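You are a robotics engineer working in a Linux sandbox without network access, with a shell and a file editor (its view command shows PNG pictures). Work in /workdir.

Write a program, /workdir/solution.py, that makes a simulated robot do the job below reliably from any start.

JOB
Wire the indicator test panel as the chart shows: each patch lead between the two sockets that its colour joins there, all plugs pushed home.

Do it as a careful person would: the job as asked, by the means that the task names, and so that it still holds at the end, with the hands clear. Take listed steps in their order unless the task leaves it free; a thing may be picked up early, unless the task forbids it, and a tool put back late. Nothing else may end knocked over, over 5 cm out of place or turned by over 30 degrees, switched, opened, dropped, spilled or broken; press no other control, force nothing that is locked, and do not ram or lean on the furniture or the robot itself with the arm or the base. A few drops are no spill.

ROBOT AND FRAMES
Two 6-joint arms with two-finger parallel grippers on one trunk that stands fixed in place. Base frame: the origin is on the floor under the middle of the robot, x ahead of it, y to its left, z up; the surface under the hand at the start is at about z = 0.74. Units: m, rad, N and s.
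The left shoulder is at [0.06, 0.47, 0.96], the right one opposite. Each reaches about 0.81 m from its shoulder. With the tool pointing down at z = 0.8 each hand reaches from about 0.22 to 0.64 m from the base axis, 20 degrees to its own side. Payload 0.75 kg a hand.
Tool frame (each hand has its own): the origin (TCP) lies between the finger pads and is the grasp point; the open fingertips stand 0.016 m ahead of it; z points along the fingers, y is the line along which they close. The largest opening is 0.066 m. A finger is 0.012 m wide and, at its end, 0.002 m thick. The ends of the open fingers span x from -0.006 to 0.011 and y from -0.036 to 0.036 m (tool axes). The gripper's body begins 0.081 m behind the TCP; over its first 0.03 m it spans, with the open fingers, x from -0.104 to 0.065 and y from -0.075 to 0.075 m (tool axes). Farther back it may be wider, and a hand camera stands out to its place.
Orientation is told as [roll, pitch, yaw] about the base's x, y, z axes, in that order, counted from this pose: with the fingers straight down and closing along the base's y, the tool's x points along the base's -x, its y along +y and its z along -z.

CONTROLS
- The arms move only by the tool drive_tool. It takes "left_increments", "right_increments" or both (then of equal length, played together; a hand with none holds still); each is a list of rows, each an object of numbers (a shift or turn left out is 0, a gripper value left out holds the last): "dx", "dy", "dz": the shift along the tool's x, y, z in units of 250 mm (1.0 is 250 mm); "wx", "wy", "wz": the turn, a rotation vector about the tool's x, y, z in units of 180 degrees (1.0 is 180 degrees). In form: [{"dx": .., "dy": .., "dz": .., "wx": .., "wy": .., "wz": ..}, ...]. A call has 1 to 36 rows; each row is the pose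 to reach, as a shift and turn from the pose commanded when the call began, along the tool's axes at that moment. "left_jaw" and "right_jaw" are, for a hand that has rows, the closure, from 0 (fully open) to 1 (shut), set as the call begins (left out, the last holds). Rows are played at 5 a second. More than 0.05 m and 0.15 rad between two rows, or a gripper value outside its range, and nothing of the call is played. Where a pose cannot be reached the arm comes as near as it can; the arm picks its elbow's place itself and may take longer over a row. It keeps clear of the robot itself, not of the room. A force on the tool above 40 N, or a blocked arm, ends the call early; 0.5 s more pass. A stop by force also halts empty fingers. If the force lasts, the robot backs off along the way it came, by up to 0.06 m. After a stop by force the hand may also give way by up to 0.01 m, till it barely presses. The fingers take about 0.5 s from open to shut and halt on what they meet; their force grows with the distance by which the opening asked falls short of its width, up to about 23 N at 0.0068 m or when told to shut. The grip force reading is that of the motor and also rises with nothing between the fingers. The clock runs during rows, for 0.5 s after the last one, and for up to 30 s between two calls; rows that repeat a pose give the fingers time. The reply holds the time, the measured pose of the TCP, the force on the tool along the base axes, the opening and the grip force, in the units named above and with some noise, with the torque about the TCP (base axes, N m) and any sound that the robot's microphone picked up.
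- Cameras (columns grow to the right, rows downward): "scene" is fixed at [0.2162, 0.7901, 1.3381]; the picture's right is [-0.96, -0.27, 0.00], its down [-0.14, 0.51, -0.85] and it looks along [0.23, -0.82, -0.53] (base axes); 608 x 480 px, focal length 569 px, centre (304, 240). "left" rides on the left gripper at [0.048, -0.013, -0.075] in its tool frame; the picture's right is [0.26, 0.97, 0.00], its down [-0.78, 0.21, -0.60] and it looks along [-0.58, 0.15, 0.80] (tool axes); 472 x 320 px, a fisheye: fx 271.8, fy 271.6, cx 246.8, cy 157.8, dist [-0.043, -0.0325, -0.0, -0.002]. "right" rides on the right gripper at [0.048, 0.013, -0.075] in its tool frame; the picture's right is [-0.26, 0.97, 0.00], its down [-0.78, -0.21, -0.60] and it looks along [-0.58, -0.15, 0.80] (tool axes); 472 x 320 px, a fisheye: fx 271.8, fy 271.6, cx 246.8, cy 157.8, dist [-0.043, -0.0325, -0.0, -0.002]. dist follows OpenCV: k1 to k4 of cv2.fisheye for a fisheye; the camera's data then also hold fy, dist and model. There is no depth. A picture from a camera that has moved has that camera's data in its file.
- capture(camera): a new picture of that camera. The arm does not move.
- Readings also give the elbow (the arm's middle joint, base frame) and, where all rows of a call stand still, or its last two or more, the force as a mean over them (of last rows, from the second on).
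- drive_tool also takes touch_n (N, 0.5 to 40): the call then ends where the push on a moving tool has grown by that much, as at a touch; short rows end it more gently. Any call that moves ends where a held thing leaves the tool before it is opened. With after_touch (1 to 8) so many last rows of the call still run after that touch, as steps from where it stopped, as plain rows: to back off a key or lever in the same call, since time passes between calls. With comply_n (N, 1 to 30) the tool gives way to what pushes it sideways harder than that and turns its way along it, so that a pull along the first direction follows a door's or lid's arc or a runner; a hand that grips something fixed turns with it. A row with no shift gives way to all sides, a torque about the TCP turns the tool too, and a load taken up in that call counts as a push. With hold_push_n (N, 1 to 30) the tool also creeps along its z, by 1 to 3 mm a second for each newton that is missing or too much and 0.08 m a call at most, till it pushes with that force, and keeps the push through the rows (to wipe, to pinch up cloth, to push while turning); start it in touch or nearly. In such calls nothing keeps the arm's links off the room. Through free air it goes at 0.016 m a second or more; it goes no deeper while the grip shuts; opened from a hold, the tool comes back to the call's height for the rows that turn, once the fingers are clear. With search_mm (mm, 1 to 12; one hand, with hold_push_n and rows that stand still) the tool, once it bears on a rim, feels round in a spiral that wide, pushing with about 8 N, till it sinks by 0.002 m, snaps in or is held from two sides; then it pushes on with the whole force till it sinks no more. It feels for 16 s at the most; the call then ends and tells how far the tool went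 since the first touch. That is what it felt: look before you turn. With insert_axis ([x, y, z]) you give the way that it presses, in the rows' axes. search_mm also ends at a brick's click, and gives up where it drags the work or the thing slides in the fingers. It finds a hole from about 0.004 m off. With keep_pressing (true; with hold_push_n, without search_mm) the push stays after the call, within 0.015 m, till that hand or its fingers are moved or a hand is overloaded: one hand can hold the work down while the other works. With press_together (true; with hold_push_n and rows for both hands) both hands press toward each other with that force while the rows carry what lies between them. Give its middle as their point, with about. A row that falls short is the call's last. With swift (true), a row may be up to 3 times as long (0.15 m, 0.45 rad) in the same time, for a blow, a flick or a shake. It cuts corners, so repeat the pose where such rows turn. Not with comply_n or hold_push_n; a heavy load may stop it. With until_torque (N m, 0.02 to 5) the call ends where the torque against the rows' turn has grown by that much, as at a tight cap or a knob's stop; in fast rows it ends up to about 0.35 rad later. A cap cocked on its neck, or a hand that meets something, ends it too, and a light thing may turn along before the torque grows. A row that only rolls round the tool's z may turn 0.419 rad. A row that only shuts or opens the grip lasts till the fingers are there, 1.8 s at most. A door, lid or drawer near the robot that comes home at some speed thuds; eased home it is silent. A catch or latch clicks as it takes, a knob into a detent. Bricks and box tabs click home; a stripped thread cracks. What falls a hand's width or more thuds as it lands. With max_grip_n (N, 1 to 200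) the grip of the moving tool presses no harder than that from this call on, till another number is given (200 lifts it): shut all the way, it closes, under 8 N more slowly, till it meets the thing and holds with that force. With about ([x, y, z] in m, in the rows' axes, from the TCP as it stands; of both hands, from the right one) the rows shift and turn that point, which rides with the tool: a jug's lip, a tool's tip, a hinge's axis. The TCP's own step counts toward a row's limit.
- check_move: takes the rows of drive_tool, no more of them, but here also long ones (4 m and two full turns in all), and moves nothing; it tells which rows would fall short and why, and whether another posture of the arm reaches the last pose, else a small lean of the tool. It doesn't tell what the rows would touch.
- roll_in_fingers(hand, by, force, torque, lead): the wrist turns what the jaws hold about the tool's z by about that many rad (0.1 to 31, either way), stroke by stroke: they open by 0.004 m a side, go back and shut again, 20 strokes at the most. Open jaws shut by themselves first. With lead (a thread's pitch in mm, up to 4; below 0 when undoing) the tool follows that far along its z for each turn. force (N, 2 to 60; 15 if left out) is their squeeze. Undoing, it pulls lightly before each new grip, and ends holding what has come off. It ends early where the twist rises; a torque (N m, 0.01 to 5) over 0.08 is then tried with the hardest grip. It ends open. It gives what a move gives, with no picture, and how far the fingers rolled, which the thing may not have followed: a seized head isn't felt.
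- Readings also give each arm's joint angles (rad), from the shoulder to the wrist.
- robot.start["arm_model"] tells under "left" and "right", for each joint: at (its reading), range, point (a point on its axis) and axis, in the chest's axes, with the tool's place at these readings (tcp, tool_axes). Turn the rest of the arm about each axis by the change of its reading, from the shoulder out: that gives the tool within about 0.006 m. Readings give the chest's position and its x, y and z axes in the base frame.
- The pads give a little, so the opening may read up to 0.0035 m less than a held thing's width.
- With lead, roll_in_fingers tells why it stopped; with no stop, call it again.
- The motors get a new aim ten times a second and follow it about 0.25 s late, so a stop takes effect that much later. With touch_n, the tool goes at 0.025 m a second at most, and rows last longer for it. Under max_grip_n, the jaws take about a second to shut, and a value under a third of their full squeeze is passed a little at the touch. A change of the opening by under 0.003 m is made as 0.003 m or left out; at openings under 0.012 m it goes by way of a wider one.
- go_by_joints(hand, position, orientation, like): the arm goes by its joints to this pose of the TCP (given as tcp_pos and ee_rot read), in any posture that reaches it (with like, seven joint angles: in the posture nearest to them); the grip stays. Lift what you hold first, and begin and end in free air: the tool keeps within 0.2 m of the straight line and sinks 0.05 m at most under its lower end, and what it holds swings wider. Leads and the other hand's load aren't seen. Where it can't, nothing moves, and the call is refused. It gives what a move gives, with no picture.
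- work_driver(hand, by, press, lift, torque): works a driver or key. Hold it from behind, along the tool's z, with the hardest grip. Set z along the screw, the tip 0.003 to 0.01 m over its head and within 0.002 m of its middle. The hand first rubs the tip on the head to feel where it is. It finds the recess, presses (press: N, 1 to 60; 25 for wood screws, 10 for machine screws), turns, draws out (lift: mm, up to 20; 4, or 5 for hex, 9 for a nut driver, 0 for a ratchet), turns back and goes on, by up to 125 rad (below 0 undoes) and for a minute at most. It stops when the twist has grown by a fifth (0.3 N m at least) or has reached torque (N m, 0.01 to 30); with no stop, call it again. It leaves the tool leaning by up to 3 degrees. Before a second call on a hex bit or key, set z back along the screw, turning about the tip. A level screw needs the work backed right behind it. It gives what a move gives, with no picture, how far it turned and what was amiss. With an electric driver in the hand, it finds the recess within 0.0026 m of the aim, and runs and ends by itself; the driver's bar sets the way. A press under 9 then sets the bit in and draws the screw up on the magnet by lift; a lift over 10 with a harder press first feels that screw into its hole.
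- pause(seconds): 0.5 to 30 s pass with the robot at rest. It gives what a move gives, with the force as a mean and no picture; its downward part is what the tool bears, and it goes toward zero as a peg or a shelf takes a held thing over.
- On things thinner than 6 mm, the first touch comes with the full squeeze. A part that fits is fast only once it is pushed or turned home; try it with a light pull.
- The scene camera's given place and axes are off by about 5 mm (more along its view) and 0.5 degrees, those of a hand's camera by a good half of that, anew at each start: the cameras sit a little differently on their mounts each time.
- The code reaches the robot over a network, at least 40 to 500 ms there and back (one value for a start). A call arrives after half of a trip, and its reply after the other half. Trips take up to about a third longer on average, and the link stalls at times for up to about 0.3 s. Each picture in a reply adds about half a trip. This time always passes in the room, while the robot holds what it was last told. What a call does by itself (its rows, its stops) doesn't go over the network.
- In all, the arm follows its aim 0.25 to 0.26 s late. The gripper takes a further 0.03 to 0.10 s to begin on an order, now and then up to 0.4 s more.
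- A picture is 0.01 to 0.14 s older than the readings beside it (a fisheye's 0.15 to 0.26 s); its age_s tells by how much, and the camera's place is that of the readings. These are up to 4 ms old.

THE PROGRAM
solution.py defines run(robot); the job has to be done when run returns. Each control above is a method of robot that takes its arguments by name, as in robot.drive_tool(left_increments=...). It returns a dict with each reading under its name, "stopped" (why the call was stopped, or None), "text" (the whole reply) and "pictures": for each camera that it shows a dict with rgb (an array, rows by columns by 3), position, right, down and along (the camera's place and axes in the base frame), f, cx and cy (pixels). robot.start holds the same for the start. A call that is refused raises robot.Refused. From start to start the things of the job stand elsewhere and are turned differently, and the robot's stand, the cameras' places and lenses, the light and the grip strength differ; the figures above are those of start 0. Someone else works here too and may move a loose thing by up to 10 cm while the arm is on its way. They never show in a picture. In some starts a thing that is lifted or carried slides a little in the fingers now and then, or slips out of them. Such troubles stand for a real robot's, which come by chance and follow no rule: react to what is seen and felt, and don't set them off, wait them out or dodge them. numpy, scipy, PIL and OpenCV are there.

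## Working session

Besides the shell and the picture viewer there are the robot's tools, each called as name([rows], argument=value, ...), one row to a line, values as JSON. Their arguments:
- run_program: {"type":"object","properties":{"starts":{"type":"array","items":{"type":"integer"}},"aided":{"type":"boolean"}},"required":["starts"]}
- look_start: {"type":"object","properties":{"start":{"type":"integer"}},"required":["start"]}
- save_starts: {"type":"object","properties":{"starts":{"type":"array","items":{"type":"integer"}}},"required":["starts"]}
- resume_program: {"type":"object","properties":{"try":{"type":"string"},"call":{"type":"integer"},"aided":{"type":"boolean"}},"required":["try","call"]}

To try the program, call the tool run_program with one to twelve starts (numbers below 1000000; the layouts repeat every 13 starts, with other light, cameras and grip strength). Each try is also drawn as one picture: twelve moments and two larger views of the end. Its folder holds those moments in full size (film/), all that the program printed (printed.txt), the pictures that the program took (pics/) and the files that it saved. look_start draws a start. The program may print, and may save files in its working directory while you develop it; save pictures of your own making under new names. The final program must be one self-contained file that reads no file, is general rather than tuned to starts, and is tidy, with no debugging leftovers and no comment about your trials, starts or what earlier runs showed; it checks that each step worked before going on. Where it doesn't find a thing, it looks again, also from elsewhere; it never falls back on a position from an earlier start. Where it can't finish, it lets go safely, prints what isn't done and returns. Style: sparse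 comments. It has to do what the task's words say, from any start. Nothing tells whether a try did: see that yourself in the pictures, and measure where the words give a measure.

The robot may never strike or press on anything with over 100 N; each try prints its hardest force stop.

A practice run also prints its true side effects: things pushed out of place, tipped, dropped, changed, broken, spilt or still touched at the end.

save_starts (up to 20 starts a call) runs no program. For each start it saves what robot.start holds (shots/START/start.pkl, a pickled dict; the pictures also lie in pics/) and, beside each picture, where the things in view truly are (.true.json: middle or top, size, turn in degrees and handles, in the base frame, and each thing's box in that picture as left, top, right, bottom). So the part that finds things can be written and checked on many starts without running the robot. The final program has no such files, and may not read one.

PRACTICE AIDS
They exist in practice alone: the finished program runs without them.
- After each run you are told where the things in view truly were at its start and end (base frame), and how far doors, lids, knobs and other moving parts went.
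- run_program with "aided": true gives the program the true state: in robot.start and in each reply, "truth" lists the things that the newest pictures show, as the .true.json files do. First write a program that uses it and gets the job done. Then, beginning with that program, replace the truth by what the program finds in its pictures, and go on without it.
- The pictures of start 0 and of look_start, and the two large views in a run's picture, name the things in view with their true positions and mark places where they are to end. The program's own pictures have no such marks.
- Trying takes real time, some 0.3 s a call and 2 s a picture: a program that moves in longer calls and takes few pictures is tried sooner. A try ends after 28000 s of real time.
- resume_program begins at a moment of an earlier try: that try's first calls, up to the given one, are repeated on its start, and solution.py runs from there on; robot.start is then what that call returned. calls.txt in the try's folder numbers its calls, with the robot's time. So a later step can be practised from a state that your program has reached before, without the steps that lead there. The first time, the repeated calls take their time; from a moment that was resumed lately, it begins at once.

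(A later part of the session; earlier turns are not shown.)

```bash
cd /workdir; cat src/10_geom.py src/20_panel.py src/25_chart.py
```

```text
"""Wires the indicator test panel as its chart shows.

All work is done in the panel's frame: origin on the table under the middle of the socket face,
x into the panel, y to the left, z up. The printed face serves as a marker from which the hand
cameras learn where the hands truly are.
"""
import copy
import functools
import itertools

import cv2
import numpy as np
from scipy.linalg import block_diag
from scipy.ndimage import gaussian_filter1d
from scipy.spatial.transform import Rotation

X, Y, Z = np.eye(3)
FINGERS_DOWN = np.diag([-1.0, 1.0, -1.0])


def turn(vector):
    return Rotation.from_rotvec(vector).as_matrix()


def turn_between(start, end):
    return Rotation.from_matrix(end @ start.T).as_rotvec()


def unit(v):
    v = np.asarray(v, float)
    return v / (np.linalg.norm(v, axis=-1, keepdims=True) + 1e-12)


def variances(*spreads):
    return np.diag(np.hstack(spreads) ** 2)


def heading(yaw):
    return np.array([np.cos(yaw), np.sin(yaw), 0.0])


def wrap(angle):
    return (angle + np.pi) % (2 * np.pi) - np.pi


def tool_axes(tilt, yaw=0.0, lean=0.0):
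    """Fingers tilted forward along the heading yaw, the hand leaning about that heading."""
    return turn(Z * yaw) @ turn(X * lean) @ turn(-Y * tilt) @ FINGERS_DOWN


def plane_grid(origin, across, down, columns, rows):
    return origin + columns[None, :, None] * across + rows[:, None, None] * down


class View:
    """One picture with its camera."""

    def __init__(self, picture):
        self.rgb = np.ascontiguousarray(picture["rgb"], np.uint8)
        self.position = np.array(picture["position"], float)
        u, _, vt = np.linalg.svd(np.column_stack([picture[k] for k in ("right", "down", "along")]))
        self.axes = u @ vt
        self.focal = np.array([picture["f"], picture.get("fy", picture["f"])], float)
        self.centre = np.array([picture["cx"], picture["cy"]], float)
        self.dist = np.array(picture["dist"], float) if picture.get("model") == "fisheye" else None
        self.clear = np.ones(self.rgb.shape[:2], np.uint8)
        if self.dist is not None:
            rows, columns = np.indices(self.clear.shape)
            radius = np.hypot(columns - self.centre[0], rows - self.centre[1])
            self.clear[radius > 0.9 * self.focal[0]] = 0

    def placed(self, position, axes):
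        view = copy.copy(self)
        view.position, view.axes = position, axes
        return view

    def _stretch(self, angle):
        k, a2 = self.dist, angle * angle
        return 1 + a2 * (k[0] + a2 * (k[1] + a2 * (k[2] + a2 * k[3])))

    def project(self, points):
        v = (np.asarray(points) - self.position) @ self.axes
        if self.dist is None:
            return v[..., :2] / np.maximum(v[..., 2:], 1e-3) * self.focal + self.centre
        radius = np.hypot(v[..., 0], v[..., 1]) + 1e-12
        angle = np.minimum(np.arctan2(radius, v[..., 2]), 1.3)
        return v[..., :2] * (angle * self._stretch(angle) / radius)[..., None] * self.focal + self.centre

    def pick(self, image, pixels, smooth=True, border=cv2.BORDER_CONSTANT):
        pixels = np.asarray(pixels, np.float32)
        grid = pixels if pixels.ndim == 3 else pixels.reshape(1, -1, 2)
        values = cv2.remap(image, grid, None, cv2.INTER_LINEAR if smooth else cv2.INTER_NEAREST, borderMode=border)
        return values.reshape(pixels.shape[:-1] + image.shape[2:])

    def sees(self, pixels):
        return self.pick(self.clear, pixels, smooth=False) > 0

    def rectify(self, points, image=None):
        """The picture at a grid of points, and where these are in sight."""
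        pixels = self.project(points)
        return self.pick(self.rgb if image is None else image, pixels, border=cv2.BORDER_REPLICATE), self.sees(pixels)

    def outline(self, points, tangents, outwards):
        """Pixels of edge points, and the edge's normals there on the side of the outward directions."""
        pixels = self.project(points)
        along = unit(self.project(points + 1e-4 * tangents) - pixels)
        normals = np.column_stack([along[:, 1], -along[:, 0]])
        side = ((self.project(points + 1e-4 * outwards) - pixels) * normals).sum(1)
        return pixels, normals * np.sign(side)[:, None]


def find_edges(view, image, pixels, normals, reach):
    """Offset and height of the best rise of the image along each normal."""
    steps = np.arange(-reach - 2, reach + 2.01, 0.5)
    profile = view.pick(image, pixels[:, None] + normals[:, None] * steps[:, None], border=cv2.BORDER_REPLICATE)
    slope = 2 * gaussian_filter1d(profile, 1.5, axis=1, order=1)
    nearness = 1 - 0.4 * (steps / (reach + 1)) ** 2
    best = np.argmax((slope * nearness)[:, 3:-3], axis=1) + 3
    a, b, c = (slope[np.arange(len(best)), best + k] for k in (-1, 0, 1))
    peaked = (b >= a - 0.02 * abs(b)) & (b >= c - 0.02 * abs(b))
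    fraction = np.clip(0.5 * (a - c) / np.minimum(a - 2 * b + c, -1e-9), -1, 1)
    return steps[best] + 0.5 * fraction, np.where(peaked, b, 0.0)


class EdgeFit:
    """Moves a model's outline onto the edges of an image that is brighter outside it.

    outline(x) gives pixels and normals; prior and cov are what is known of x beforehand.
    """

    def __init__(self, view, image, outline, prior, cov, reaches, least, start=None, weights=1.0, noise=0.6):
        prior, spread = np.asarray(prior, float), np.linalg.cholesky(cov)
        x = prior.copy() if start is None else np.array(start, float)
        for reach in reaches:
            pixels, normals = outline(x)
            offsets, heights = find_edges(view, image, pixels, normals, reach)
            self.visible = view.sees(pixels) & view.sees(pixels + 2 * normals) & view.sees(pixels - 2 * normals)
            found = self.visible & (heights > least) & view.sees(pixels + normals * offsets[:, None])
            slopes = np.column_stack([((outline(x + 1e-3 * d)[0] - pixels) * normals).sum(1) * 1e3
                                      for d in spread.T])
            known, step, scale = np.linalg.solve(spread, x - prior), np.zeros(len(x)), max(0.5, reach / 4)
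            for _ in range(6):
                misses = offsets - slopes @ step
                weight = found * weights / (1 + (misses / scale) ** 2) ** 2 / max(noise, scale) ** 2
                normal = (slopes.T * weight) @ slopes + np.eye(len(x))
                step = np.linalg.solve(normal, (slopes.T * weight) @ offsets - known)
            x = x + spread @ step
        self.x = x
        self.misses = offsets - slopes @ step
        self.inliers = found & (np.abs(self.misses) < 1.0)
        self.share = self.inliers.sum() / max(1, self.visible.sum())
        self.cov = spread @ np.linalg.inv(normal) @ spread.T
        self.surprise = np.linalg.norm(known + step)


def edge_points(start, end, outward, count):
    start, end = np.array(start, float), np.array(end, float)
    points = start + (end - start) * ((np.arange(count) + 0.5) / count)[:, None]
    return np.stack([points, np.tile(unit(end - start), (count, 1)), np.tile(outward, (count, 1))], axis=1)


# ---------------------------------------------------------------- the panel

PANEL_HALF, FACE_LOW, FACE_HIGH = 0.289, 0.0033, 0.077
GROUP_Y = 0.145 * np.array([1.5, 0.5, -0.5, -1.5])
SOCKET_Y = (GROUP_Y[:, None] + [0.034, -0.034]).ravel()
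SOCKET_Z, DISC_RADIUS = 0.04, 0.00805
BAND_HALF, BAND_LOW, BAND_HIGH = 0.068, 0.0577, 0.0749
SOCKET_NAMES = ["FUSE IN", "FUSE OUT", "BATTERY +", "BATTERY -", "FLASHER FEED", "FLASHER LOAD", "LAMP -", "LAMP +"]
# Sizes of the printed words: the groups' titles, and the labels under the sockets.
TITLE_WIDTHS = (0.046, 0.084, 0.083, 0.052)
LABEL_SIZES = ((0.02, 0.015), (0.045, 0.015), (0.012, 0.013), (0.02, 0.005),
               (0.047, 0.012), (0.047, 0.012), (0.02, 0.005), (0.012, 0.013))


def socket_place(number):
    return np.array([0.0, SOCKET_Y[number], SOCKET_Z])


def face_edges():
    """Points, tangents and directions from dark to light on the printed face."""
    parts = []
    for y in GROUP_Y:
        left, right = y + BAND_HALF, y - BAND_HALF
        parts.append(edge_points([0, left, BAND_LOW], [0, right, BAND_LOW], -Z, 26))
        parts.append(edge_points([0, left, BAND_HIGH], [0, right, BAND_HIGH], Z, 14))
        for end, outward in ((left, Y), (right, -Y)):
            parts.append(edge_points([0, end, BAND_LOW + 0.002], [0, end, BAND_HIGH - 0.002], outward, 5))
    for number in range(len(SOCKET_Y)):
        angles = np.linspace(0, 2 * np.pi, 16, endpoint=False)
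        radial = np.outer(np.cos(angles), Y) + np.outer(np.sin(angles), Z)
        parts.append(np.stack([socket_place(number) + DISC_RADIUS * radial, np.cross(X, radial), radial], axis=1))
    parts.append(edge_points([0, PANEL_HALF, FACE_LOW], [0, -PANEL_HALF, FACE_LOW], Z, 80))
    return np.concatenate(parts).transpose(1, 0, 2)


FACE_EDGES = face_edges()
FACE_CELL = 0.0025


def contrast(image, seen):
    """Brightness against that of the surroundings; zero where nothing is seen."""
    seen = seen.astype(np.float32)
    level = np.log(image.astype(np.float32) + 15)
    near, wide = (cv2.GaussianBlur(level * seen, (0, 0), s) / (cv2.GaussianBlur(seen, (0, 0), s) + 1e-3) for s in (0.9, 5))
    return np.clip(near - wide, -0.5, 0.5) * seen


def face_pattern():
    y, z = np.meshgrid(np.arange(0.30, -0.3001, -FACE_CELL), np.arange(0.083, -0.0021, -FACE_CELL))
    shade = np.where((z > FACE_LOW) & (z < FACE_HIGH) & (np.abs(y) < PANEL_HALF), 190.0, 120.0)
    for middle, width in zip(GROUP_Y, TITLE_WIDTHS):
        shade[(np.abs(y - middle) < BAND_HALF) & (z > BAND_LOW) & (z < BAND_HIGH)] = 55
        shade[(np.abs(y - middle) < width / 2) & (z > BAND_LOW + 0.002) & (z < BAND_HIGH - 0.002)] = 110
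    for middle, (width, height) in zip(SOCKET_Y, LABEL_SIZES):
        shade[np.hypot(y - middle, z - SOCKET_Z) < DISC_RADIUS] = 80
        shade[(np.abs(y - middle) < width / 2) & (z < 0.027) & (z > 0.027 - height)] = 115
    return contrast(shade, np.ones(shade.shape))


FACE_PATTERN = face_pattern()


def search_face(view, span):
    """Likely corrections (shift, turn) of the camera's pose, the best first. span: x, y, z and yaw."""
    reach_y, reach_z = (FACE_CELL * np.ceil(s / FACE_CELL) for s in span[1:3])
    columns = np.arange(-0.30 - reach_y, 0.3001 + reach_y, FACE_CELL)
    rows = np.arange(-0.083 - reach_z, 0.0021 + reach_z, FACE_CELL)
    grid = plane_grid(np.zeros(3), -Y, -Z, columns, rows)
    blue = np.ascontiguousarray(view.rgb[..., 2])

    def around(reach, step):
        return step * np.arange(-int(reach / step), int(reach / step) + 1)

    found = []
    step = float(np.clip(-0.05 * view.position[0], 0.006, 0.015))
    for depth, roll, yaw in itertools.product(around(span[0], step), (-0.04, 0.0, 0.04), around(span[3], 0.05)):
        rotation = np.array([roll, 0.0, yaw])
        image, seen = view.placed(view.position + depth * X, turn(rotation) @ view.axes).rectify(grid, blue)
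        score = cv2.matchTemplate(contrast(image, seen), FACE_PATTERN, cv2.TM_CCORR)
        score -= 0.35 * cv2.matchTemplate(seen.astype(np.float32), FACE_PATTERN ** 2, cv2.TM_CCORR)
        _, best, _, (column, row) = cv2.minMaxLoc(score)
        found.append((best, np.array([depth, column * FACE_CELL - reach_y, row * FACE_CELL - reach_z]), rotation))
    return sorted(found, key=lambda f: -f[0])


def fit_face(view, pivot, cov, start, reaches):
    """Fits a shift and a turn about the pivot that put the camera where it truly is."""
    def outline(x):
        rotation = turn(x[3:6])
        moved = view.placed(pivot + x[:3] + rotation @ (view.position - pivot), rotation @ view.axes)
        pixels, normals = moved.outline(*FACE_EDGES)
        return pixels + x[6] * normals, normals

    blue = view.rgb[..., 2].astype(np.float32)
    least = max(3.0, 0.025 * np.percentile(blue, 85))
    return EdgeFit(view, blue, outline, np.zeros(7), block_diag(cov, 0.15 ** 2), reaches, least, start=np.r_[start, 0.0])


def face_found(fit):
    on_sides = np.abs(FACE_EDGES[1][:, 2]) > 0.7
    return fit.inliers.sum() >= 18 and fit.share > 0.55 and (fit.inliers & on_sides).sum() >= 4


def locate_by_face(view, pivot, cov, span):
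    """The fit of the face in this view, or None; span is how far off the camera's pose may be."""
    fits = [fit_face(view, pivot, cov, np.zeros(6), (7, 4, 2, 1.5))] if span[1] < 0.04 else []
    if not (fits and face_found(fits[0]) and fits[0].share > 0.8):
        for _, shift, rotation in search_face(view, span)[:3]:
            start = np.r_[shift + (np.eye(3) - turn(rotation)) @ (view.position - pivot), rotation]
            fits.append(fit_face(view, pivot, cov, start, (6, 4, 3, 2, 1.5)))
    return max(filter(face_found, fits), key=lambda f: f.inliers.sum(), default=None)


# ---------------------------------------------------------------- the fingers

# One finger in the tool frame, with y counted outward from its tip's inner face.
TIP_NEAR, TIP_FAR = np.array([0.008, 0.0003, 0.017]), np.array([-0.0018, 0.0, 0.0159])
FINGER_FAR, FINGER_BACK = np.array([-0.015, 0.0035, -0.02]), np.array([0.0117, 0.0119, -0.005])
FINGER_PARTS = [
    np.array([TIP_NEAR, TIP_FAR, [-0.029, 0.007, -0.058], [-0.02, 0.03, -0.058], [0.018, 0.03, -0.04], [0.019, 0.006, -0.045]]),
    np.array([[x, y, z] for x, z in ((0.018, -0.044), (0.025, -0.05), (0.027, -0.057), (0.02, -0.07), (-0.02, -0.07))
              for y in (0.007, 0.03)]),
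]


def both_fingers(points, width):
    return [(np.asarray(points) + [0, width / 2, 0]) * [1, side, 1] for side in (1, -1)]


def finger_mask(view, width, margin=3):
    """Where the fingers are in a view that is placed in the tool frame."""
    mask = np.zeros(view.clear.shape, np.uint8)
    for part in FINGER_PARTS:
        for corners in both_fingers(part, width):
            for trio in itertools.combinations(corners, 3):
                rim = np.concatenate([np.linspace(trio[i - 1], trio[i], 6) for i in range(3)])
                cv2.fillPoly(mask, [np.round(view.project(rim)).astype(np.int32)], 1)
    return cv2.dilate(mask, cv2.getStructuringElement(cv2.MORPH_ELLIPSE, (2 * margin + 1,) * 2)) > 0


def fit_mount(view, brightest, width):
    """The camera's true place in the tool frame, from the outline of the open fingers."""
    inside = np.array([0.005, 0.003, 0.005])
    edges = np.concatenate([edge_points(a + 0.1 * (b - a), b - 0.1 * (b - a), (a + b) / 2 - inside, count) for a, b, count in
                            ((TIP_FAR, FINGER_FAR, 14), (TIP_NEAR, TIP_FAR, 8), (FINGER_BACK, TIP_NEAR, 12))])
    points = np.concatenate(both_fingers(edges[:, 0], width))
    tangents = np.concatenate(both_fingers(edges[:, 1], 0))
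    pixels = view.project(points)
    along = unit(view.project(points + 1e-4 * tangents) - pixels)
    normals = np.column_stack([along[:, 1], -along[:, 0]])
    middles = np.repeat(view.project(np.array(both_fingers(inside, width))), len(edges), axis=0)
    normals *= np.sign(((pixels - middles) * normals).sum(1))[:, None]

    def outline(x):
        return view.placed(view.position + x, view.axes).project(points), normals

    image = np.minimum(brightest, np.percentile(brightest, 60)).astype(np.float32)
    fits = [EdgeFit(view, image, outline, np.zeros(3), variances([0.005] * 3), (20, 14, 8, 4, 2), 6.0, start=start)
            for start in (np.zeros(3), 0.006 * X, -0.006 * X)]
    best = max(fits, key=lambda f: f.share)
    return (view.position + best.x, best.share)



# ---------------------------------------------------------------- the chart

COLOURS = ("red", "yellow", "green", "black")
CHART_INKS = np.array([[0.85, 0.25, 0.25], [1.0, 0.85, 0.3], [0.3, 0.7, 0.42], [0.27, 0.27, 0.27]])
CHART_MIDDLE, CHART_LEAN, CHART_CELL = np.array([0.15, 0.0, 0.24]), 0.5, 0.0015


def disc(radius):
    return cv2.getStructuringElement(cv2.MORPH_ELLIPSE, (2 * radius + 1,) * 2)


def peaks(score, least, apart):
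    """Columns and rows of the local maxima, the highest first."""
    rows, columns = np.nonzero((score == cv2.dilate(score, disc(apart))) & (score > least))
    order = np.argsort(-score[rows, columns])
    return np.column_stack([columns[order], rows[order]])


def read_chart(view):
    """The colours of the chart's row of dots, one for each socket from the left, or None."""
    grid = plane_grid(CHART_MIDDLE, -Y, -turn(Y * CHART_LEAN) @ Z,
                      np.arange(-0.33, 0.33, CHART_CELL), np.arange(-0.16, 0.16, CHART_CELL))
    image, seen = view.rectify(grid)
    image = cv2.GaussianBlur(image.astype(np.float32), (0, 0), 1.0)
    tint = image / (cv2.blur(cv2.dilate(image, disc(12)), (15, 15)) + 1)
    ink = 1 - tint.min(axis=2)
    solid = cv2.GaussianBlur(cv2.erode(ink, disc(2)), (0, 0), 1.0) - cv2.medianBlur((255 * ink).astype(np.uint8), 19) / np.float32(255)
    dots = peaks(solid * seen, 0.15, 7)[:80]
    strengths = solid[dots[:, 1], dots[:, 0]]
    shares = (SOCKET_Y[0] - SOCKET_Y) / (SOCKET_Y[0] - SOCKET_Y[-1])
    best, answer = 0.0, None
    for first, last in itertools.permutations(dots, 2):
        if not (0.24 < (last - first)[0] * CHART_CELL < 0.4 and abs((last - first)[1]) < 0.15 * (last - first)[0]):
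            continue
        gaps = np.linalg.norm(first + shares[:, None, None] * (last - first) - dots, axis=2)
        row = gaps.argmin(axis=1)
        colours = [COLOURS[np.linalg.norm(CHART_INKS - tint[r, c], axis=1).argmin()] for c, r in dots[row]]
        if gaps.min(axis=1).max() < 6 and sorted(colours) == sorted(COLOURS * 2) and strengths[row].sum() > best:
            best, answer = strengths[row].sum(), colours
    return answer
```

```bash
cd /workdir; cat src/30_plug.py src/35_table.py
```

```text
# ---------------------------------------------------------------- the plugs

PIN, BODY, RELIEF = 0.016, 0.029, 0.011
RADIUS, ROUNDING, RELIEF_RADII = 0.0062, 0.0003, (0.0042, 0.0026)
LYING_Z = 0.0064


class Plug:
    """Where a plug is: the middle of its body's front, and the direction of its pin."""

    def __init__(self, colour, front, axis):
        self.colour, self.front, self.axis = colour, np.array(front, float), unit(axis)

    def at(self, ahead):
        return self.front + ahead * self.axis

    @property
    def yaw(self):
        return np.arctan2(self.axis[1], self.axis[0])

    @property
    def middle(self):
        return self.at(-BODY / 2)

    def near(self, other, distance):
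        return np.linalg.norm(self.middle - other.middle) < distance

    def carried(self, place, axes):
        """From the frame of a tool at this pose to the frame that the pose is given in."""
        return Plug(self.colour, place + axes @ self.front, axes @ self.axis)

    def seen_from(self, place, axes):
        return self.carried(-axes.T @ place, axes.T)


def backdrop(rgb, colour):
    """An image that is dark where it has the colour."""
    r, g, b = np.moveaxis(rgb.astype(np.float32), -1, 0)
    return {"black": np.minimum(r, 130), "red": 1.35 * g - r, "green": r - g, "yellow": 1.6 * b - (r + g) / 2}[colour]


def plug_contour(camera_ahead):
    """Rows of (way ahead, radius, angle from the camera's side, end) for a plug's outline; end is 0 along the sides."""
    rows = []
    for side in (1, -1):
        rows += [(-share * BODY, RADIUS, side, 0) for share in np.linspace(0.08, 0.92, 10)]
        rows += [(-BODY - share * RELIEF, np.interp(share, (0, 1), RELIEF_RADII), side, 0) for share in np.linspace(0.4, 0.9, 5)]
    beyond_front, beyond_rear = np.pi * (camera_ahead > 0), np.pi * (camera_ahead < -BODY)
    rows += [(-ROUNDING, RADIUS - ROUNDING, angle + beyond_front, 1) for angle in np.linspace(-1.3, 1.3, 15)]
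    rows += [(ROUNDING - BODY, RADIUS - ROUNDING, angle + beyond_rear, -1) for angle in np.outer((1, -1), np.linspace(0.93, 1.33, 5)).ravel()]
    return np.array(rows).T


def plug_outline(view, plug, contour):
    ahead, radius, angle, end = contour
    offset = view.position - plug.front
    toward = offset - (offset @ plug.axis) * plug.axis
    taper = np.where(ahead < -BODY, (RELIEF_RADII[0] - RELIEF_RADII[1]) / RELIEF, 0.0)
    grazing = np.arccos(np.clip((radius - taper * (ahead - offset @ plug.axis)) / np.linalg.norm(toward), -1, 1))
    angle = np.where(end == 0, angle * grazing, angle)
    radial = np.outer(np.cos(angle), unit(toward)) + np.outer(np.sin(angle), np.cross(plug.axis, unit(toward)))
    points = plug.front + np.outer(ahead, plug.axis) + radius[:, None] * radial
    tangents = np.where(end[:, None] == 0, plug.axis + taper[:, None] * radial, np.cross(plug.axis, radial))
    normals = unit(np.cross(points - view.position, tangents))
    normals *= np.sign((normals * (0.3 * radial + np.outer(end, plug.axis))).sum(1))[:, None]
    return view.outline(points + ROUNDING * np.abs(end)[:, None] * normals, tangents, normals)


def fit_plug(view, guess, spreads, pivot=-BODY / 2, reaches=(10, 6, 3, 2, 1.5), start=None, up=Z):
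    """Fits a plug's outline. spreads: how far it may be off along itself, sideways, up, in yaw and in pitch."""
    side = unit(np.cross(up, guess.axis))
    frame = np.column_stack([guess.axis, side, np.cross(guess.axis, side)])
    contour = plug_contour((view.position - guess.front) @ guess.axis)

    def moved(x):
        axis = unit(frame @ [1, x[3], x[4]])
        return Plug(guess.colour, guess.at(pivot) + frame @ x[:3] - pivot * axis, axis)

    def outline(x):
        pixels, normals = plug_outline(view, moved(x), contour)
        return pixels + x[5] * normals, normals

    fit = EdgeFit(view, backdrop(view.rgb, guess.colour), outline, np.zeros(6), variances(spreads, 0.2), reaches, 2.5, start=start)
    fit.plug, fit.moved = moved(fit.x), moved
    return fit


def best_fit(fits):
    return max(fits, key=lambda fit: fit.inliers.sum() - 0.1 * fit.surprise ** 2)


def fit_pin(view, body):
    """The fitted plug, pitched so that the tip of its grey pin is where it shows against the wood; or None."""
    red, _, blue = np.moveaxis(view.rgb.astype(np.float32) + 10, -1, 0)
    contour = np.array([(PIN - 0.0005, 0.0017, angle, 1) for angle in np.linspace(-0.9, 0.9, 7)]).T
    fit = EdgeFit(view, 100 * (red - blue) / (red + blue), lambda x: plug_outline(view, body.moved(x), contour),
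                  body.x, 4 * body.cov, (6, 3, 2, 1.5), 1.5)
    plog('  pin', int(fit.inliers.sum()), round(fit.surprise, 1), np.degrees(fit.x[4] - body.x[4]))  #DBG
    return body.moved(fit.x) if fit.inliers.sum() >= 5 and fit.surprise < 2.2 else None


# ---------------------------------------------------------------- the table

TABLE_CELL = 0.0015
TABLE = plane_grid(LYING_Z * Z, -Y, -X, np.arange(-0.5, 0.5, TABLE_CELL), np.arange(0.004, 0.4, TABLE_CELL))


def table_cells(points):
    offset = (TABLE[0, 0] - points) / TABLE_CELL
    return offset[..., [1, 0]].astype(np.float32)


def plug_template(yaw):
    span = TABLE_CELL * np.arange(-24, 25)
    offsets = plane_grid(np.zeros(3), -Y, -X, span, span)
    ahead, aside = offsets @ heading(yaw) - BODY / 2, np.abs(offsets @ heading(yaw + np.pi / 2))
    body = (ahead < 0) & (ahead > -BODY) & (aside < 0.0052)
    relief = (ahead <= -BODY) & (ahead > -0.047) & (aside < 0.0025)
    around = (ahead < 0.014) & (ahead > -0.047) & (aside < 0.013) & \
        ((aside > 0.0085) | (ahead > 0.005) | ((ahead < -BODY - 0.004) & (aside > 0.0055)))
    template = (body | relief) / (body | relief).sum() - around / around.sum()
    return cv2.GaussianBlur(template.astype(np.float32), (0, 0), 0.6)


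TEMPLATE_YAWS = np.linspace(-np.pi, np.pi, 32, endpoint=False)
TEMPLATES = [plug_template(yaw) for yaw in TEMPLATE_YAWS]


class TableView:
    """A view laid onto the table: how much each place has of each lead's colour."""

    def __init__(self, view):
        self.view = view
        image, seen = view.rectify(TABLE)
        rays = TABLE - view.position
        self.range = np.linalg.norm(rays, axis=2)
        self.seen = seen & (self.range < 0.42) & (-rays[..., 2] > 0.4 * self.range)
        image = image.astype(np.float32) + 4
        wood = self.seen & (image[..., 0] > 1.1 * image[..., 2]) & (image[..., 1] > 50)
        r, g, b = np.moveaxis(image / (np.median(image[wood], axis=0) if wood.any() else 255), -1, 0)
        bright = np.maximum(r, g)
        ground = np.clip(cv2.blur(cv2.morphologyEx(bright, cv2.MORPH_CLOSE, disc(10)), (7, 7)), 0.45, 1.1)
        shares = {"red": (r - g) / (r + 0.1), "green": (g - r) / (g + 0.1), "yellow": (np.minimum(r, g) - b) / (g + 0.1),
                  "black": 0.95 - bright / ground}
        self.colours = {name: np.clip((share - 0.12) / 0.3, 0, 1) * self.seen for name, share in shares.items()}
        self.colours["black"] *= 1 - np.maximum(self.colours["red"], self.colours["green"])

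    def plugs(self, colour):
        """Fits of the plugs of this colour that lie in view."""
        amount = self.colours[colour].astype(np.float32)
        padded = np.pad(amount, 30)
        fits = []
        for column, row in peaks(cv2.GaussianBlur(amount, (0, 0), 3.5), 0.42, 7)[:12]:
            scores = np.array([cv2.matchTemplate(padded[row:row + 61, column:column + 61], t, cv2.TM_CCORR) for t in TEMPLATES])
            index, down, across = np.unravel_index(scores.argmax(), scores.shape)
            if scores.max() < 0.35:
                continue
            middle = TABLE[row, column] - TABLE_CELL * np.array([down - 6, across - 6, 0])
            axis = heading(TEMPLATE_YAWS[index])
            fit = max((fit_plug(self.view, Plug(colour, middle + way * axis * BODY / 2, way * axis), (0.004, 0.003, 0.001, 0.12, 0.03),
                                reaches=(5, 3, 2, 1.5)) for way in (1, -1)), key=lambda f: f.inliers.sum())
            fit.score = scores.max()
            if not any(fit.plug.near(other.plug, 0.009) for other in fits):
                fits.append(fit)
        return fits

    def clutter(self, plug, back):
        """For each colour, how much of it lies where the fingers would take the plug."""
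        side = np.cross(Z, plug.axis)
        grid = plane_grid(plug.at(-back), side, plug.axis, np.arange(-0.015, 0.0151, 0.001), np.arange(-0.009, 0.0091, 0.001))
        aside = np.abs((grid[0] - plug.front) @ side)
        ray = self.view.position - plug.middle
        beside = aside > RADIUS * np.hypot(1, ray @ side / ray[2]) + 0.0025
        amounts = {}
        for colour, amount in self.colours.items():
            patch = cv2.remap(amount.astype(np.float32), table_cells(grid), None, cv2.INTER_LINEAR)
            amounts[colour] = float(np.clip(2.5 * patch[:, beside | (colour != plug.colour)] - 0.9, 0, 1).max(axis=1).mean())
        return amounts


def merged_clutter(tables):
    """Where anything lies on the table, each place from the nearest view; 1 where nothing was seen."""
    nearest = np.argmin([np.where(t.seen, t.range, np.inf) for t in tables], axis=0)
    taken = np.array([np.where(t.seen, np.max(list(t.colours.values()), axis=0), 1) for t in tables], np.float32)
    return np.take_along_axis(taken, nearest[None], axis=0)[0]
```

```bash
cd /workdir; cat src/40_arm.py
```

```text
# ---------------------------------------------------------------- the arms

class Mishap(Exception):
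    """A step didn't go as planned."""


HAND_CORNERS = np.array([[x, side * y, z] for side in (1, -1) for x, y, z in (
    (-0.002, 0.013, 0.016), (0.008, 0.013, 0.017), (-0.01, 0.02, -0.007), (-0.02, 0.03, -0.033), (-0.029, 0.04, -0.058),
    (0.027, 0.04, -0.057), (-0.104, 0.03, -0.081), (-0.08, 0.03, -0.081), (-0.055, 0.03, -0.081), (-0.03, 0.075, -0.081),
    (0.03, 0.075, -0.081), (0.07, 0.03, -0.07))])


def touches_panel(place, axes):
    """Whether the hand comes too close to the panel or to the fittings on its top."""
    x, y, z = (place + HAND_CORNERS @ axes.T).T
    return bool(np.any((np.abs(y) < PANEL_HALF + 0.02) & (((x > -0.001) & (z < 0.088)) | ((x > 0.02) & (z < 0.118)))))


def between(start, end, longest, widest):
    """Evenly spaced poses that lead from one pose to another."""
    shift, rotation = end[0] - start[0], turn_between(start[1], end[1])
    count = int(np.ceil(max(np.linalg.norm(shift) / longest, np.linalg.norm(rotation) / widest, 1)))
    return [(start[0] + share * shift, turn(share * rotation) @ start[1]) for share in np.arange(1, count + 1) / count]


class Linkage:
    """An arm's kinematics in the base frame, as its motors read them."""

    def __init__(self, model, chest):
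        self.joints = joints = [i for i, axis in enumerate(model["axis"]) if np.any(axis)]
        self.home = np.array(model["at"])[joints]
        self.limits = np.array(model["range"])[joints]
        self.points = np.array(model["point"])[joints] + chest
        self.axes = unit(np.array(model["axis"])[joints])
        self.tcp = np.array(model["tcp"]) + chest
        u, _, vt = np.linalg.svd(np.array(model["tool_axes"]).T)
        self.tool = u @ vt
        upper, fore = self.points[[2, 4]] - self.points[[1, 2]]
        self.straight_elbow = self.home[2] - np.arccos(unit(upper) @ unit(fore))
        self.arm_length = np.linalg.norm(upper) + np.linalg.norm(fore)
        self.hand_length = np.linalg.norm(self.tcp - self.points[4])

    def forward(self, angles):
        """The tool's place, its axes and the Jacobian."""
        rotation, shift, axes, points = np.eye(3), np.zeros(3), [], []
        for step, axis, point in zip(turn(self.axes * (angles - self.home)[:, None]), self.axes, self.points):
            axes.append(rotation @ axis)
            points.append(rotation @ point + shift)
            shift = shift + rotation @ (point - step @ point)
            rotation = rotation @ step
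        place = rotation @ self.tcp + shift
        return place, rotation @ self.tool, np.vstack([np.cross(axes, place - np.array(points)).T, np.array(axes).T])

    def solve(self, place, axes, angles):
        """Joint angles for a pose, near the given ones, and what is left of the way."""
        for _ in range(40):
            at, rotation, jacobian = self.forward(angles)
            miss = np.r_[place - at, turn_between(rotation, axes)]
            if np.abs(miss).max() < 1e-6:
                break
            step = np.linalg.solve(jacobian.T @ jacobian + 1e-5 * np.eye(6), jacobian.T @ miss)
            angles = angles + step / max(1.0, np.abs(step).max() / 0.4)
        return angles, np.abs(miss).max()


class Friction:
    """How far each joint stays behind its command: a band whose middle and half width are learnt."""

    HALVES = np.array([0.0015, 0.018, 0.004, 0.0015, 0.002, 0.001])
    NOISE = np.array([0.001, 0.0012, 0.0018, 0.003, 0.003, 0.004])

    def __init__(self):
        self.band = np.column_stack([[0.0, 0.018, 0.003, 0.0, 0.0, 0.0], self.HALVES])
        self.cov = np.array([variances(0.006, 0.2 * half) for half in self.HALVES])

    def lag(self, directions):
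        return self.band[:, 0] - directions * self.band[:, 1]

    def loosen(self, amount):
        self.cov[:, 0, 0] += amount ** 2
        self.cov[:, 1, 1] += (35 * amount * self.HALVES) ** 2
        self.cov[1, 0, 1] = self.cov[1, 1, 0] = self.cov[1, 0, 1] + 0.5 * amount ** 2

    def learn(self, directions, lags):
        for joint in np.flatnonzero(directions):
            row = np.array([1.0, -directions[joint]])
            gain = self.cov[joint] @ row / (row @ self.cov[joint] @ row + self.NOISE[joint] ** 2)
            self.band[joint] += gain * (lags[joint] - row @ self.band[joint])
            self.cov[joint] -= np.outer(gain, row @ self.cov[joint])
        self.band[:, 1] = np.clip(self.band[:, 1], 0.4 * self.HALVES, 1.6 * self.HALVES)


class Hand:
    """One arm with its gripper and camera. Poses given and returned are true ones, in the panel's frame."""

    OPENING = 0.066
    STIFFNESS = np.array([230.0, 130.0, 350.0, 65.0, 90.0, 20.0])
    REST = np.array([0.002, 0.002, 0.002, 0.008, 0.008, 0.008])

    def __init__(self, robot, name):
        self.robot, self.name = robot, name
        self.side = 1 if name == "left" else -1
        self.linkage = Linkage(robot.start["arm_model"][name], np.array(robot.start["chest position"]))
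        self.angles = self.linkage.home
        self.read(robot.start)
        place, axes = self.linkage.forward(self.angles)[:2]
        self.command = (place, axes)
        view = View(robot.start["pictures"][name])
        self.given_mount = (axes.T @ (view.position - place), axes.T @ view.axes)
        self.mount = self.given_mount
        self.friction, self.directions = Friction(), np.ones(6)
        self.origin, self.to_panel = np.zeros(3), np.eye(3)
        # Errors of the readings: shift of the base (3), joint offsets (6), sag under gravity (6), the rest (6).
        self.errors = np.zeros(21)
        self.errors_cov = variances([0.015] * 3, [0.03, 0.02, 0.03, 0.06, 0.06, 0.06], [1e-4, 0.05, 0.05, 0.1, 0.15, 0.02],
                                    self.REST)
        self.seen_at = self.pose()

    def read(self, reply):
        self.width = reply[self.name + "_width"]
        self.heard = str(reply.get("heard"))
        self.force = np.array(reply[self.name + "_wrist_force"])  #DBG
        axes = Rotation.from_euler("xyz", reply[self.name + "_ee_rot"]).as_matrix() @ FINGERS_DOWN
        guess = np.array(reply[self.name + "_joint angles"])[self.linkage.joints]
        self.angles = self.linkage.solve(np.array(reply[self.name + "_tcp_pos"]), axes, guess)[0]

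    def _levers(self, angles):
        _, axes, jacobian = self.linkage.forward(angles)
        return -(jacobian[:3].T + np.cross(jacobian[3:].T, -0.12 * axes[:, 2]))[:, 2]

    def _bend(self, angles):
        return self.errors[3:9] + self.errors[9:15] * self._levers(angles)

    def pose(self, angles=None):
        angles = self.angles if angles is None else angles
        place, axes, _ = self.linkage.forward(angles + self._bend(angles))
        return (self.to_panel @ (place - self.origin) + self.errors[:3] + self.errors[15:18],
                turn(self.errors[18:]) @ self.to_panel @ axes)

    def angles_for(self, place, axes, near):
        """The readings at which the tool truly has this pose, and what is left of the way."""
        place = self.to_panel.T @ (place - self.errors[:3] - self.errors[15:18]) + self.origin
        bent, miss = self.linkage.solve(place, self.to_panel.T @ turn(-self.errors[18:]) @ axes, near + self._bend(near))
        return bent - self._bend(bent - self._bend(bent)), miss

    def posture(self, place, axes):
        """The readings for a pose, with the elbow up and the wrist bent downward; None if there are none."""
        offset = self.origin + place - self.linkage.points[1]
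        if np.linalg.norm(offset - self.linkage.hand_length * axes[:, 2]) > self.linkage.arm_length + 0.04:
            return None
        swing = -np.arctan2(offset[1], offset[0])
        spin = wrap(swing + np.arctan2(-axes[0, 1], axes[1, 1]))
        angles, miss = self.angles_for(place, axes, np.array([swing, -0.6, 1.7, 0.0, 0.9, spin]))
        angles[5] = wrap(angles[5])
        return angles if miss < 1e-4 else None

    def strain(self, place, axes):
        """How hard a pose is for the arm: 0 if easy, infinite if out of reach or too close to the panel."""
        angles = None if touches_panel(place, axes) else self.posture(place, axes)
        if angles is None:
            return np.inf
        room = np.minimum(angles - self.linkage.limits[:, 0], self.linkage.limits[:, 1] - angles).min()
        margins = np.array([room - 0.1, angles[2] - self.linkage.straight_elbow - 0.3, angles[4] - 0.2])
        return np.inf if margins.min() < 0 else float((np.clip(1 - margins / [0.2, 0.4, 0.3], 0, 1) ** 2).sum())

    def snap(self):
        """A picture placed in the tool frame."""
        view = View(self.robot.capture(camera=self.name)["pictures"][self.name])
        axes = view.axes @ self.given_mount[1].T
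        self.angles = self.linkage.solve(view.position - axes @ self.given_mount[0], axes, self.angles)[0]
        return view.placed(*self.mount)

    def in_room(self, view):
        place, axes = self.pose()
        return view.placed(place + axes @ self.mount[0], axes @ self.mount[1])

    def locate(self, view):
        """Learns the arm's errors from the panel's face in the view; tells whether it was found."""
        place, axes = self.pose()
        way = np.linalg.norm(place - self.seen_at[0]) + 0.2 * np.linalg.norm(turn_between(self.seen_at[1], axes))
        kept = np.r_[np.ones(15), np.full(6, np.exp(-0.04 - way / 0.25))]
        self.errors = self.errors * kept
        self.errors_cov = self.errors_cov * np.outer(kept, kept) + np.diag(np.r_[np.zeros(15), self.REST ** 2] * (1 - kept ** 2))
        jacobian = np.kron(np.eye(2), self.to_panel) @ self.linkage.forward(self.angles + self._bend(self.angles))[2]
        effect = np.hstack([np.eye(6)[:, :3], jacobian, jacobian * self._levers(self.angles), np.eye(6)])
        self.cov = effect @ self.errors_cov @ effect.T
        spread = np.sqrt(np.diag(self.cov))
        span = np.clip(3 * (spread[:3] + 0.25 * spread[3:].max()), 0.012, 0.06)
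        fit = locate_by_face(self.in_room(view), self.pose()[0], self.cov, np.r_[span, min(0.16, 3 * spread[5])])
        found = fit is not None and fit.surprise < 7
        if found:
            gain = self.errors_cov @ effect.T @ np.linalg.inv(self.cov)
            self.errors = self.errors + gain @ fit.x[:6]
            self.errors_cov = self.errors_cov - gain @ (self.cov - fit.cov[:6, :6]) @ gain.T
            self.cov = fit.cov[:6, :6]
        self.seen_at, self.face_fit = self.pose(), fit
        return found

    def look(self):
        """A picture placed in the panel's frame, with the fingers masked."""
        view = self.snap()
        view.clear[finger_mask(view, self.width)] = 0
        before = self.pose()  #DBG
        self.located = self.locate(view)
        note_view(self, self.in_room(view), before)  #DBG
        return self.in_room(view)

    def drive(self, commands, width=None):
        """Plays commanded poses of the base frame; raises Mishap where the robot stops."""
        poses = [self.command]
        for pose in commands:
            poses += between(poses[-1], pose, 0.045, 0.14)
        for start in range(1, len(poses), 36):
            (place, axes), batch = self.command, poses[start:start + 36]
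            order = {self.name + "_increments": [
                dict(zip(("dx", "dy", "dz", "wx", "wy", "wz"),
                         np.r_[axes.T @ (p - place) / 0.25, axes.T @ turn_between(axes, a) / np.pi].tolist()))
                for p, a in batch]}
            if width is not None:
                order[self.name + "_jaw"] = float(np.clip(1 - width / self.OPENING, 0, 1))
            reply = self.robot.drive_tool(**order)
            self.read(reply)
            self.command = batch[-1]
            if reply["stopped"]:
                self.command = self.linkage.forward(self.angles - self.friction.lag(0))[:2]
                self.friction.loosen(0.01)
                raise Mishap(f"the {self.name} arm stopped: {reply['stopped']}")

    def grip(self, width):
        self.drive([self.command] * 3, width)

    def jump(self, place, axes):
        """Goes through free air by the joints, after which the command is known exactly."""
        angles = self.posture(place, axes) - self.friction.lag(0)
        goal = self.linkage.forward(angles)[:2]
        like = np.zeros(7)
        like[self.linkage.joints] = angles
        orientation = Rotation.from_matrix(goal[1] @ FINGERS_DOWN).as_euler("xyz")
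        try:
            self.read(self.robot.go_by_joints(hand=self.name, position=goal[0].tolist(), orientation=orientation.tolist(),
                                              like=like.tolist()))
            self.command = goal
        except self.robot.Refused:
            self.move((place, axes))

    def _path(self, poses, step):
        """Joint angles along straight lines; on the way the wrist turns as the joints would have it."""
        place, path = self.pose()[0], [self.angles]
        for goal, axes in poses:
            first, last = path[-1], self.posture(goal, axes)
            if last is None:
                raise Mishap(f"a place is out of the {self.name} arm's reach")
            count = int(np.ceil(max(np.linalg.norm(goal - place) / step, np.abs(last - first).max() / 0.12, 1)))
            for share in np.arange(1, count) / count:
                angles = first + share * (last - first)
                path.append(self.angles_for(place + share * (goal - place), self.pose(angles)[1], angles)[0])
            path.append(last)
            place = goal
        return path

    def _load(self, angles, push):
        """By how much the soft joints have to be led for the tool to give a push."""
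        return self.linkage.forward(angles)[2][:3].T @ self.to_panel.T @ push / self.STIFFNESS

    def rock(self, pose, force, sway):
        """Pushes toward the panel while swaying sideways, which frees a pin from a rim or from jamming."""
        angles = self._path([pose], 1.0)[-1]
        t = np.arange(20)
        sway = sway * np.minimum(1, np.minimum(t + 1, t[::-1]) / 3)
        pushes = force * X + np.outer(sway * np.sin(t * 2 * np.pi / 6.5), Y) + np.outer(1.2 * sway * np.sin(t * 2 * np.pi / 10), Z)
        lag = self.friction.lag(0.5 * self.directions)
        self.drive([self.linkage.forward(angles + self._load(angles, push) - lag)[:2] for push in pushes])

    def move(self, *poses, step=0.03, rest=2, width=None, push=None):
        """Goes through the poses, leading each joint by its friction and by the push that the hand is to give."""
        path = self._path(poses, step)
        load = 0.0 if push is None else self._load(path[-1], push)
        stuck_at, commands = path[0], []
        for before, angles in zip(path, path[1:]):
            reverses = (stuck_at - angles) * self.directions > 1.5 * Friction.NOISE
            reverses &= push is None
            self.directions = np.where(reverses, -self.directions, self.directions)
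            stuck_at = np.where((angles - stuck_at) * self.directions > 0, angles, stuck_at)
            lead = load - self.friction.lag(self.directions)
            commands += [self.linkage.forward(q + lead)[:2] for q in ((before, angles) if reverses[1] else (angles,))]
        self.drive(commands + commands[-1:] * rest, width)
        plog('  go', self.name[0], poses[-1][0] * 1000, 'err', (self.pose()[0] - poses[-1][0]) * 1000, np.degrees(turn_between(poses[-1][1], self.pose()[1])), 'F', self.force, 'w', self.width)  #DBG
        if push is None and rest:
            self.friction.loosen(0.001 + 0.01 * np.abs(path[-1] - path[0]).max())
            lags = self.angles - self.linkage.solve(*self.command, self.angles)[0]
            went = (path[-1] - path[0]) * self.directions > 0
            self.friction.learn(self.directions * (went | (len(poses) > 1) | (len(path) > 4)), lags)
```

```bash
cd /workdir; cat src/50_work.py
```

```text
# ---------------------------------------------------------------- taking and placing one plug

PAD = np.array([0.003, 0.0, 0.011])
STRADDLE, WIDE = 0.022, 0.036
CARRY_Z, CORD_THICKNESS = 0.062, 0.004


class Grip:
    """How the fingers stand to a plug's body; back is counted from its front."""

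    def __init__(self, tilt, lean=0.0, back=0.013, backward=False):
        self.tilt, self.lean, self.back, self.backward = tilt, lean, back, backward

    def pose(self, plug, height=0.0):
        """The tool's pose at a lying plug, with the lower fingertip this high over the table."""
        axes = tool_axes(self.tilt, plug.yaw + np.pi * self.backward, self.lean)
        place = plug.at(-self.back) - axes @ PAD
        up = unit(Z - axes[2, 1] * axes[:, 1])
        lowest = min((place + axes @ tip)[2] for tip in both_fingers(TIP_NEAR, STRADDLE))
        return place + up * (height - lowest) / up[2], axes


def refit(view, plug):
    """The lying plug's place as this view shows it."""
    plug = Plug(plug.colour, [*plug.front[:2], LYING_Z], heading(plug.yaw))
    fit = fit_plug(view, plug, (0.004, 0.004, 0.0005, 0.06, 0.01))
    if fit.share < 0.85:
        propped = [fit_plug(view, plug, (0.004, 0.004, 0.0008, 0.08, 0.12), 0.0, start=[0, 0, 0, 0, pitch, 0]) for pitch in (0, -0.17)]
        fit = best_fit([fit] + propped)
    if fit.share < 0.6:
        fit = best_fit([fit] + [f for f in TableView(view).plugs(plug.colour) if f.plug.near(plug, 0.025) and f.plug.axis @ plug.axis > 0.8])
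    plog('  lying', fit.plug.at(-0.012) * 1000, np.degrees([fit.plug.yaw, fit.plug.axis[2]]), round(fit.share, 2), int(fit.inliers.sum()), tstr(fit.plug))  #DBG
    if fit.inliers.sum() < 14 or fit.share < 0.45:
        raise Mishap(f"the {plug.colour} plug isn't where it was seen")
    return fit.plug


class Held:
    """A plug between the fingers, kept in the tool frame."""

    def __init__(self, hand, plug, grip):
        self.hand, self.grip = hand, grip
        plug = plug.seen_from(*hand.pose())
        self.measured = self.plug = Plug(plug.colour, plug.front * [1, 0, 1], plug.axis * [1, 0, 1])

    def now(self):
        return self.plug.carried(*self.hand.pose())

    def pose(self, front, axes):
        return front - axes @ self.plug.front, axes

    def is_held(self):
        return 0.0098 < self.hand.width < 0.0135

    def feel(self):
        if not self.is_held():
            raise Mishap(f"the {self.plug.colour} plug has slipped from the fingers")

    def _fit(self, view, spreads, start=None):
        place, axes = self.hand.pose()
        return fit_plug(view, self.measured.carried(place, axes), spreads, -self.grip.back, start=start, up=-axes[:, 2])

    def _unmoved(self, view):
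        fit = self._fit(view, (0.0007, 0.0007, 0.0007, 0.02, 0.015))
        if fit.share > 0.5 and fit.surprise < 4:
            self.plug = fit.plug.seen_from(*self.hand.pose())
        p = fit.plug; plog('  held tip', p.at(PIN) * 1000, 'mid', p.at(-0.012) * 1000, 'yp', np.degrees([p.yaw, np.arcsin(p.axis[2])]), 'x', fit.x[:3] * 1000, round(fit.share, 2), int(fit.inliers.sum()), round(fit.surprise, 1), tstr(p))  #DBG
        return fit.share > 0.5 and fit.surprise < 4 and fit.share

    def unmoved(self):
        """Looks whether the plug still sits as it was measured."""
        self.feel()
        return self._unmoved(self.hand.look())

    def measure(self):
        """Finds how the plug sits in the fingers; done over the table, against which its pin shows."""
        self.feel()
        view = self.hand.look()
        share = self._unmoved(view)
        aheads = (0,) if share > 0.8 else (0, -0.004, 0.004, -0.008, 0.008)
        body = best_fit([self._fit(view, (0.004, 0.0007, 0.002, 0.03, 0.2), [ahead, 0, 0, 0, pitch, 0])
                         for ahead in aheads for pitch in (0, -0.25, 0.25)])
        if body.share < 0.55:
            raise Mishap(f"the {self.plug.colour} plug doesn't sit well in the fingers")
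        plug = fit_pin(view, body)
        if plug or share < 0.8 or abs(body.x[4]) > 0.06:
            self.measured = self.plug = (plug or body.plug).seen_from(*self.hand.pose())
        p = self.now(); plog('  measured', p.at(PIN) * 1000, 'yp', np.degrees([p.yaw, np.arcsin(p.axis[2])]), 'x', body.x[:3] * 1000, np.degrees(body.x[4]), round(body.share, 2), plug is not None)  #DBG


def pick_up(hand, plug, grip, shallow):
    """Takes a lying plug; a shallow grip keeps the fingertips above a cord that lies beside it."""
    hand.move(grip.pose(plug, 0.1), grip.pose(plug, 0.055), width=WIDE)
    for height in (0.028, 0.016):
        plug = refit(hand.look(), plug)
        hand.move(grip.pose(plug, height), step=0.01)
    plug = refit(hand.look(), plug)
    hand.move(grip.pose(plug, CORD_THICKNESS * shallow), step=0.006, width=STRADDLE)
    if not shallow:
        hand.move(grip.pose(plug, -0.001), push=-2.0 * Z)
    plug = refit(hand.look(), plug)
    held = Held(hand, plug, grip)
    plog('  before grip', plug.seen_from(*hand.pose()).at(-grip.back) * 1000)  #DBG
    hand.grip(0.0)
    plog('  grip', hand.width)  #DBG
    if not 0.0102 < hand.width < 0.0124:
        raise Mishap(f"the fingers didn't close on the {plug.colour} plug alone")
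    hand.move(grip.pose(plug, 0.02), step=0.006)
    held.measure()
    hand.move(grip.pose(plug, CARRY_Z - 0.01), step=0.012, rest=0)
    return held


def put_down(held, spot, grip):
    hand = held.hand
    hand.move(grip.pose(spot, CARRY_Z - 0.01), step=0.02, rest=1)
    hand.move(grip.pose(spot, 0.02), step=0.015)
    held.unmoved()
    hand.move(grip.pose(spot, 0.0), step=0.006)
    hand.grip(STRADDLE)


# ---------------------------------------------------------------- plugging in

AIM_OFFSETS = 0.001 * np.array([[0, 0, 0.4], [0, 0, 0.4], [0, 0, 1.6], [0, 0, -0.8], [0, 0, 2.8]])


def bring_to_socket(held, hole, axes):
    """Brings the pin's tip in front of the hole, always moving toward it; gives the tool's axes, or None if that failed."""
    hand = held.hand
    for gap in (0.035, 0.018, 0.009, 0.004, 0.002):
        if gap > 0.01:
            axes = turn(np.cross(axes @ held.plug.axis, X)) @ axes
            if not np.isfinite(hand.strain(*held.pose(hole - 0.004 * X, axes))):
                raise Mishap(f"the {held.plug.colour} plug has turned too far in the fingers")
        hand.move(held.pose(hole - (PIN + gap) * X, axes), step=0.01 if gap > 0.02 else 0.005)
        if not held.unmoved():
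            return None
    return axes if np.linalg.norm((held.now().at(PIN) - hole)[1:]) < 0.002 else None


def feed_in(held, hole, axes):
    """Pushes the pin in as far as a moderate force takes it; gives the depth."""
    hand = held.hand
    force, trim, depth, sways = 0.0, np.zeros(3), held.now().at(PIN)[0], [2.5, 3.5, 4.5]
    for _ in range(20):
        pose = held.pose(hole + trim + (depth + 0.0025 - PIN) * X, axes)
        if depth < 0.0025 and force > 5 and sways:
            hand.rock(pose, 3.0, sways.pop(0))
            force = 5.0
        else:
            hand.move(pose, push=force * X)
        held.feel()
        tip = held.now().at(PIN)
        force += 2.5 * (tip[0] - depth < 0.001)
        depth = tip[0]
        trim = np.clip(trim + 0.5 * (hole - tip) * [0, 1, 1], -0.0015, 0.0015)
        plog('  feed', force, len(sways), 'depth', depth * 1000, 'off', (tip - hole)[1:] * 1000, tstr(held.now()))  #DBG
        if depth > 0.0095 or force > (13 if depth > 0.0025 else 10):
            break
    hand.move(hand.pose(), push=0 * X)
    held.unmoved()
    return held.now().at(PIN)[0]


def plug_in(held, socket, lean):
    """Sets the plug into the socket and lets go of it."""
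    hand, axes = held.hand, tool_axes(held.grip.tilt, 0.0, lean)
    lane = socket_place(socket) - 0.09 * X
    hand.move(held.pose(lane + (CARRY_Z - SOCKET_Z) * Z, axes), step=0.02, rest=0)
    for offset in AIM_OFFSETS:
        hand.move(held.pose(lane, axes), step=0.01)
        held.measure()
        hole = socket_place(socket) + offset
        aligned = bring_to_socket(held, hole, axes)
        if aligned is not None and feed_in(held, hole, aligned) > 0.0055:
            hand.grip(STRADDLE)
            return
        place, present = hand.pose()
        hand.move((place - 0.02 * X, present), step=0.006, rest=0)
    raise Mishap(f"the {held.plug.colour} plug didn't go into {SOCKET_NAMES[socket]}")


def gap_at_socket(view, colour, socket):
    """How far a plug of this colour stands out of the socket; None if there is none."""
    guess = Plug(colour, socket_place(socket) - 0.003 * X, X)
    fit = best_fit([fit_plug(view, guess, (0.005, 0.0004, 0.0004, 0.02, 0.02), 0.0, (5, 3, 2, 1.5), [ahead, 0, 0, 0, 0, 0])
                    for ahead in (0.003, -0.001, -0.006)])
    p = fit.plug; plog('  socket', socket, 'gap', -p.front[0] * 1000, (p.front - socket_place(socket))[1:] * 1000, np.degrees([p.yaw, np.arcsin(p.axis[2])]), round(fit.share, 2), int(fit.inliers.sum()), tstr(p))  #DBG
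    return -fit.plug.front[0] if fit.share > 0.6 and fit.inliers.sum() >= 22 else None


SEAT_TILT, SEAT_WIDTH, HOME_GAP = np.radians(20), 0.0065, 0.001
SHOULDER_TOUCH = np.array([-0.003, 0.0, 0.0115])


def seat_pose(socket, lean, gap, above=0.0):
    """The pose in which the fingers' front edges touch the rear of a plug's body that is this far from home."""
    axes = tool_axes(SEAT_TILT, 0.0, lean)
    return socket_place(socket) - (BODY + gap) * X - axes @ SHOULDER_TOUCH + above * unit(Z - axes[2, 1] * axes[:, 1]), axes


def press_home(hand, socket, lean, gap, force):
    """Straddles the plug's neck and pushes on its body's rear, ever harder from this force on; gives the last force."""
    hand.move(seat_pose(socket, lean, gap + 0.012), step=0.01, width=STRADDLE)
    for behind in (0.007, 0.004):
        hand.look()
        hand.move(seat_pose(socket, lean, gap + behind), step=0.005)
    hand.look()
    hand.grip(SEAT_WIDTH)
    home, axes = seat_pose(socket, lean, 0.0)
    hand.move(seat_pose(socket, lean, gap), step=0.003, push=4.0 * X)
    trim, left = np.zeros(3), (home - hand.pose()[0])[0]
    for force in np.arange(force, 33, 3):
        hand.rock((home + trim - (left - 0.002) * X, axes), force, 3.5)
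        miss = home - hand.pose()[0]
        plog('  press', force, 'miss', miss * 1000, 'F', hand.force, hand.width, tstr(Plug('', socket_place(socket), X)))  #DBG
        if "snap" in hand.heard or miss[0] < 0.0005 or (left - miss[0] > 0.002 and miss[0] < 0.0035):
            break
        left = miss[0]
        trim = np.clip(trim + 0.5 * miss * [0, 1, 1], -0.002, 0.002)
    hand.move(hand.pose(), push=0 * X)
    hand.grip(STRADDLE)
    return force
```

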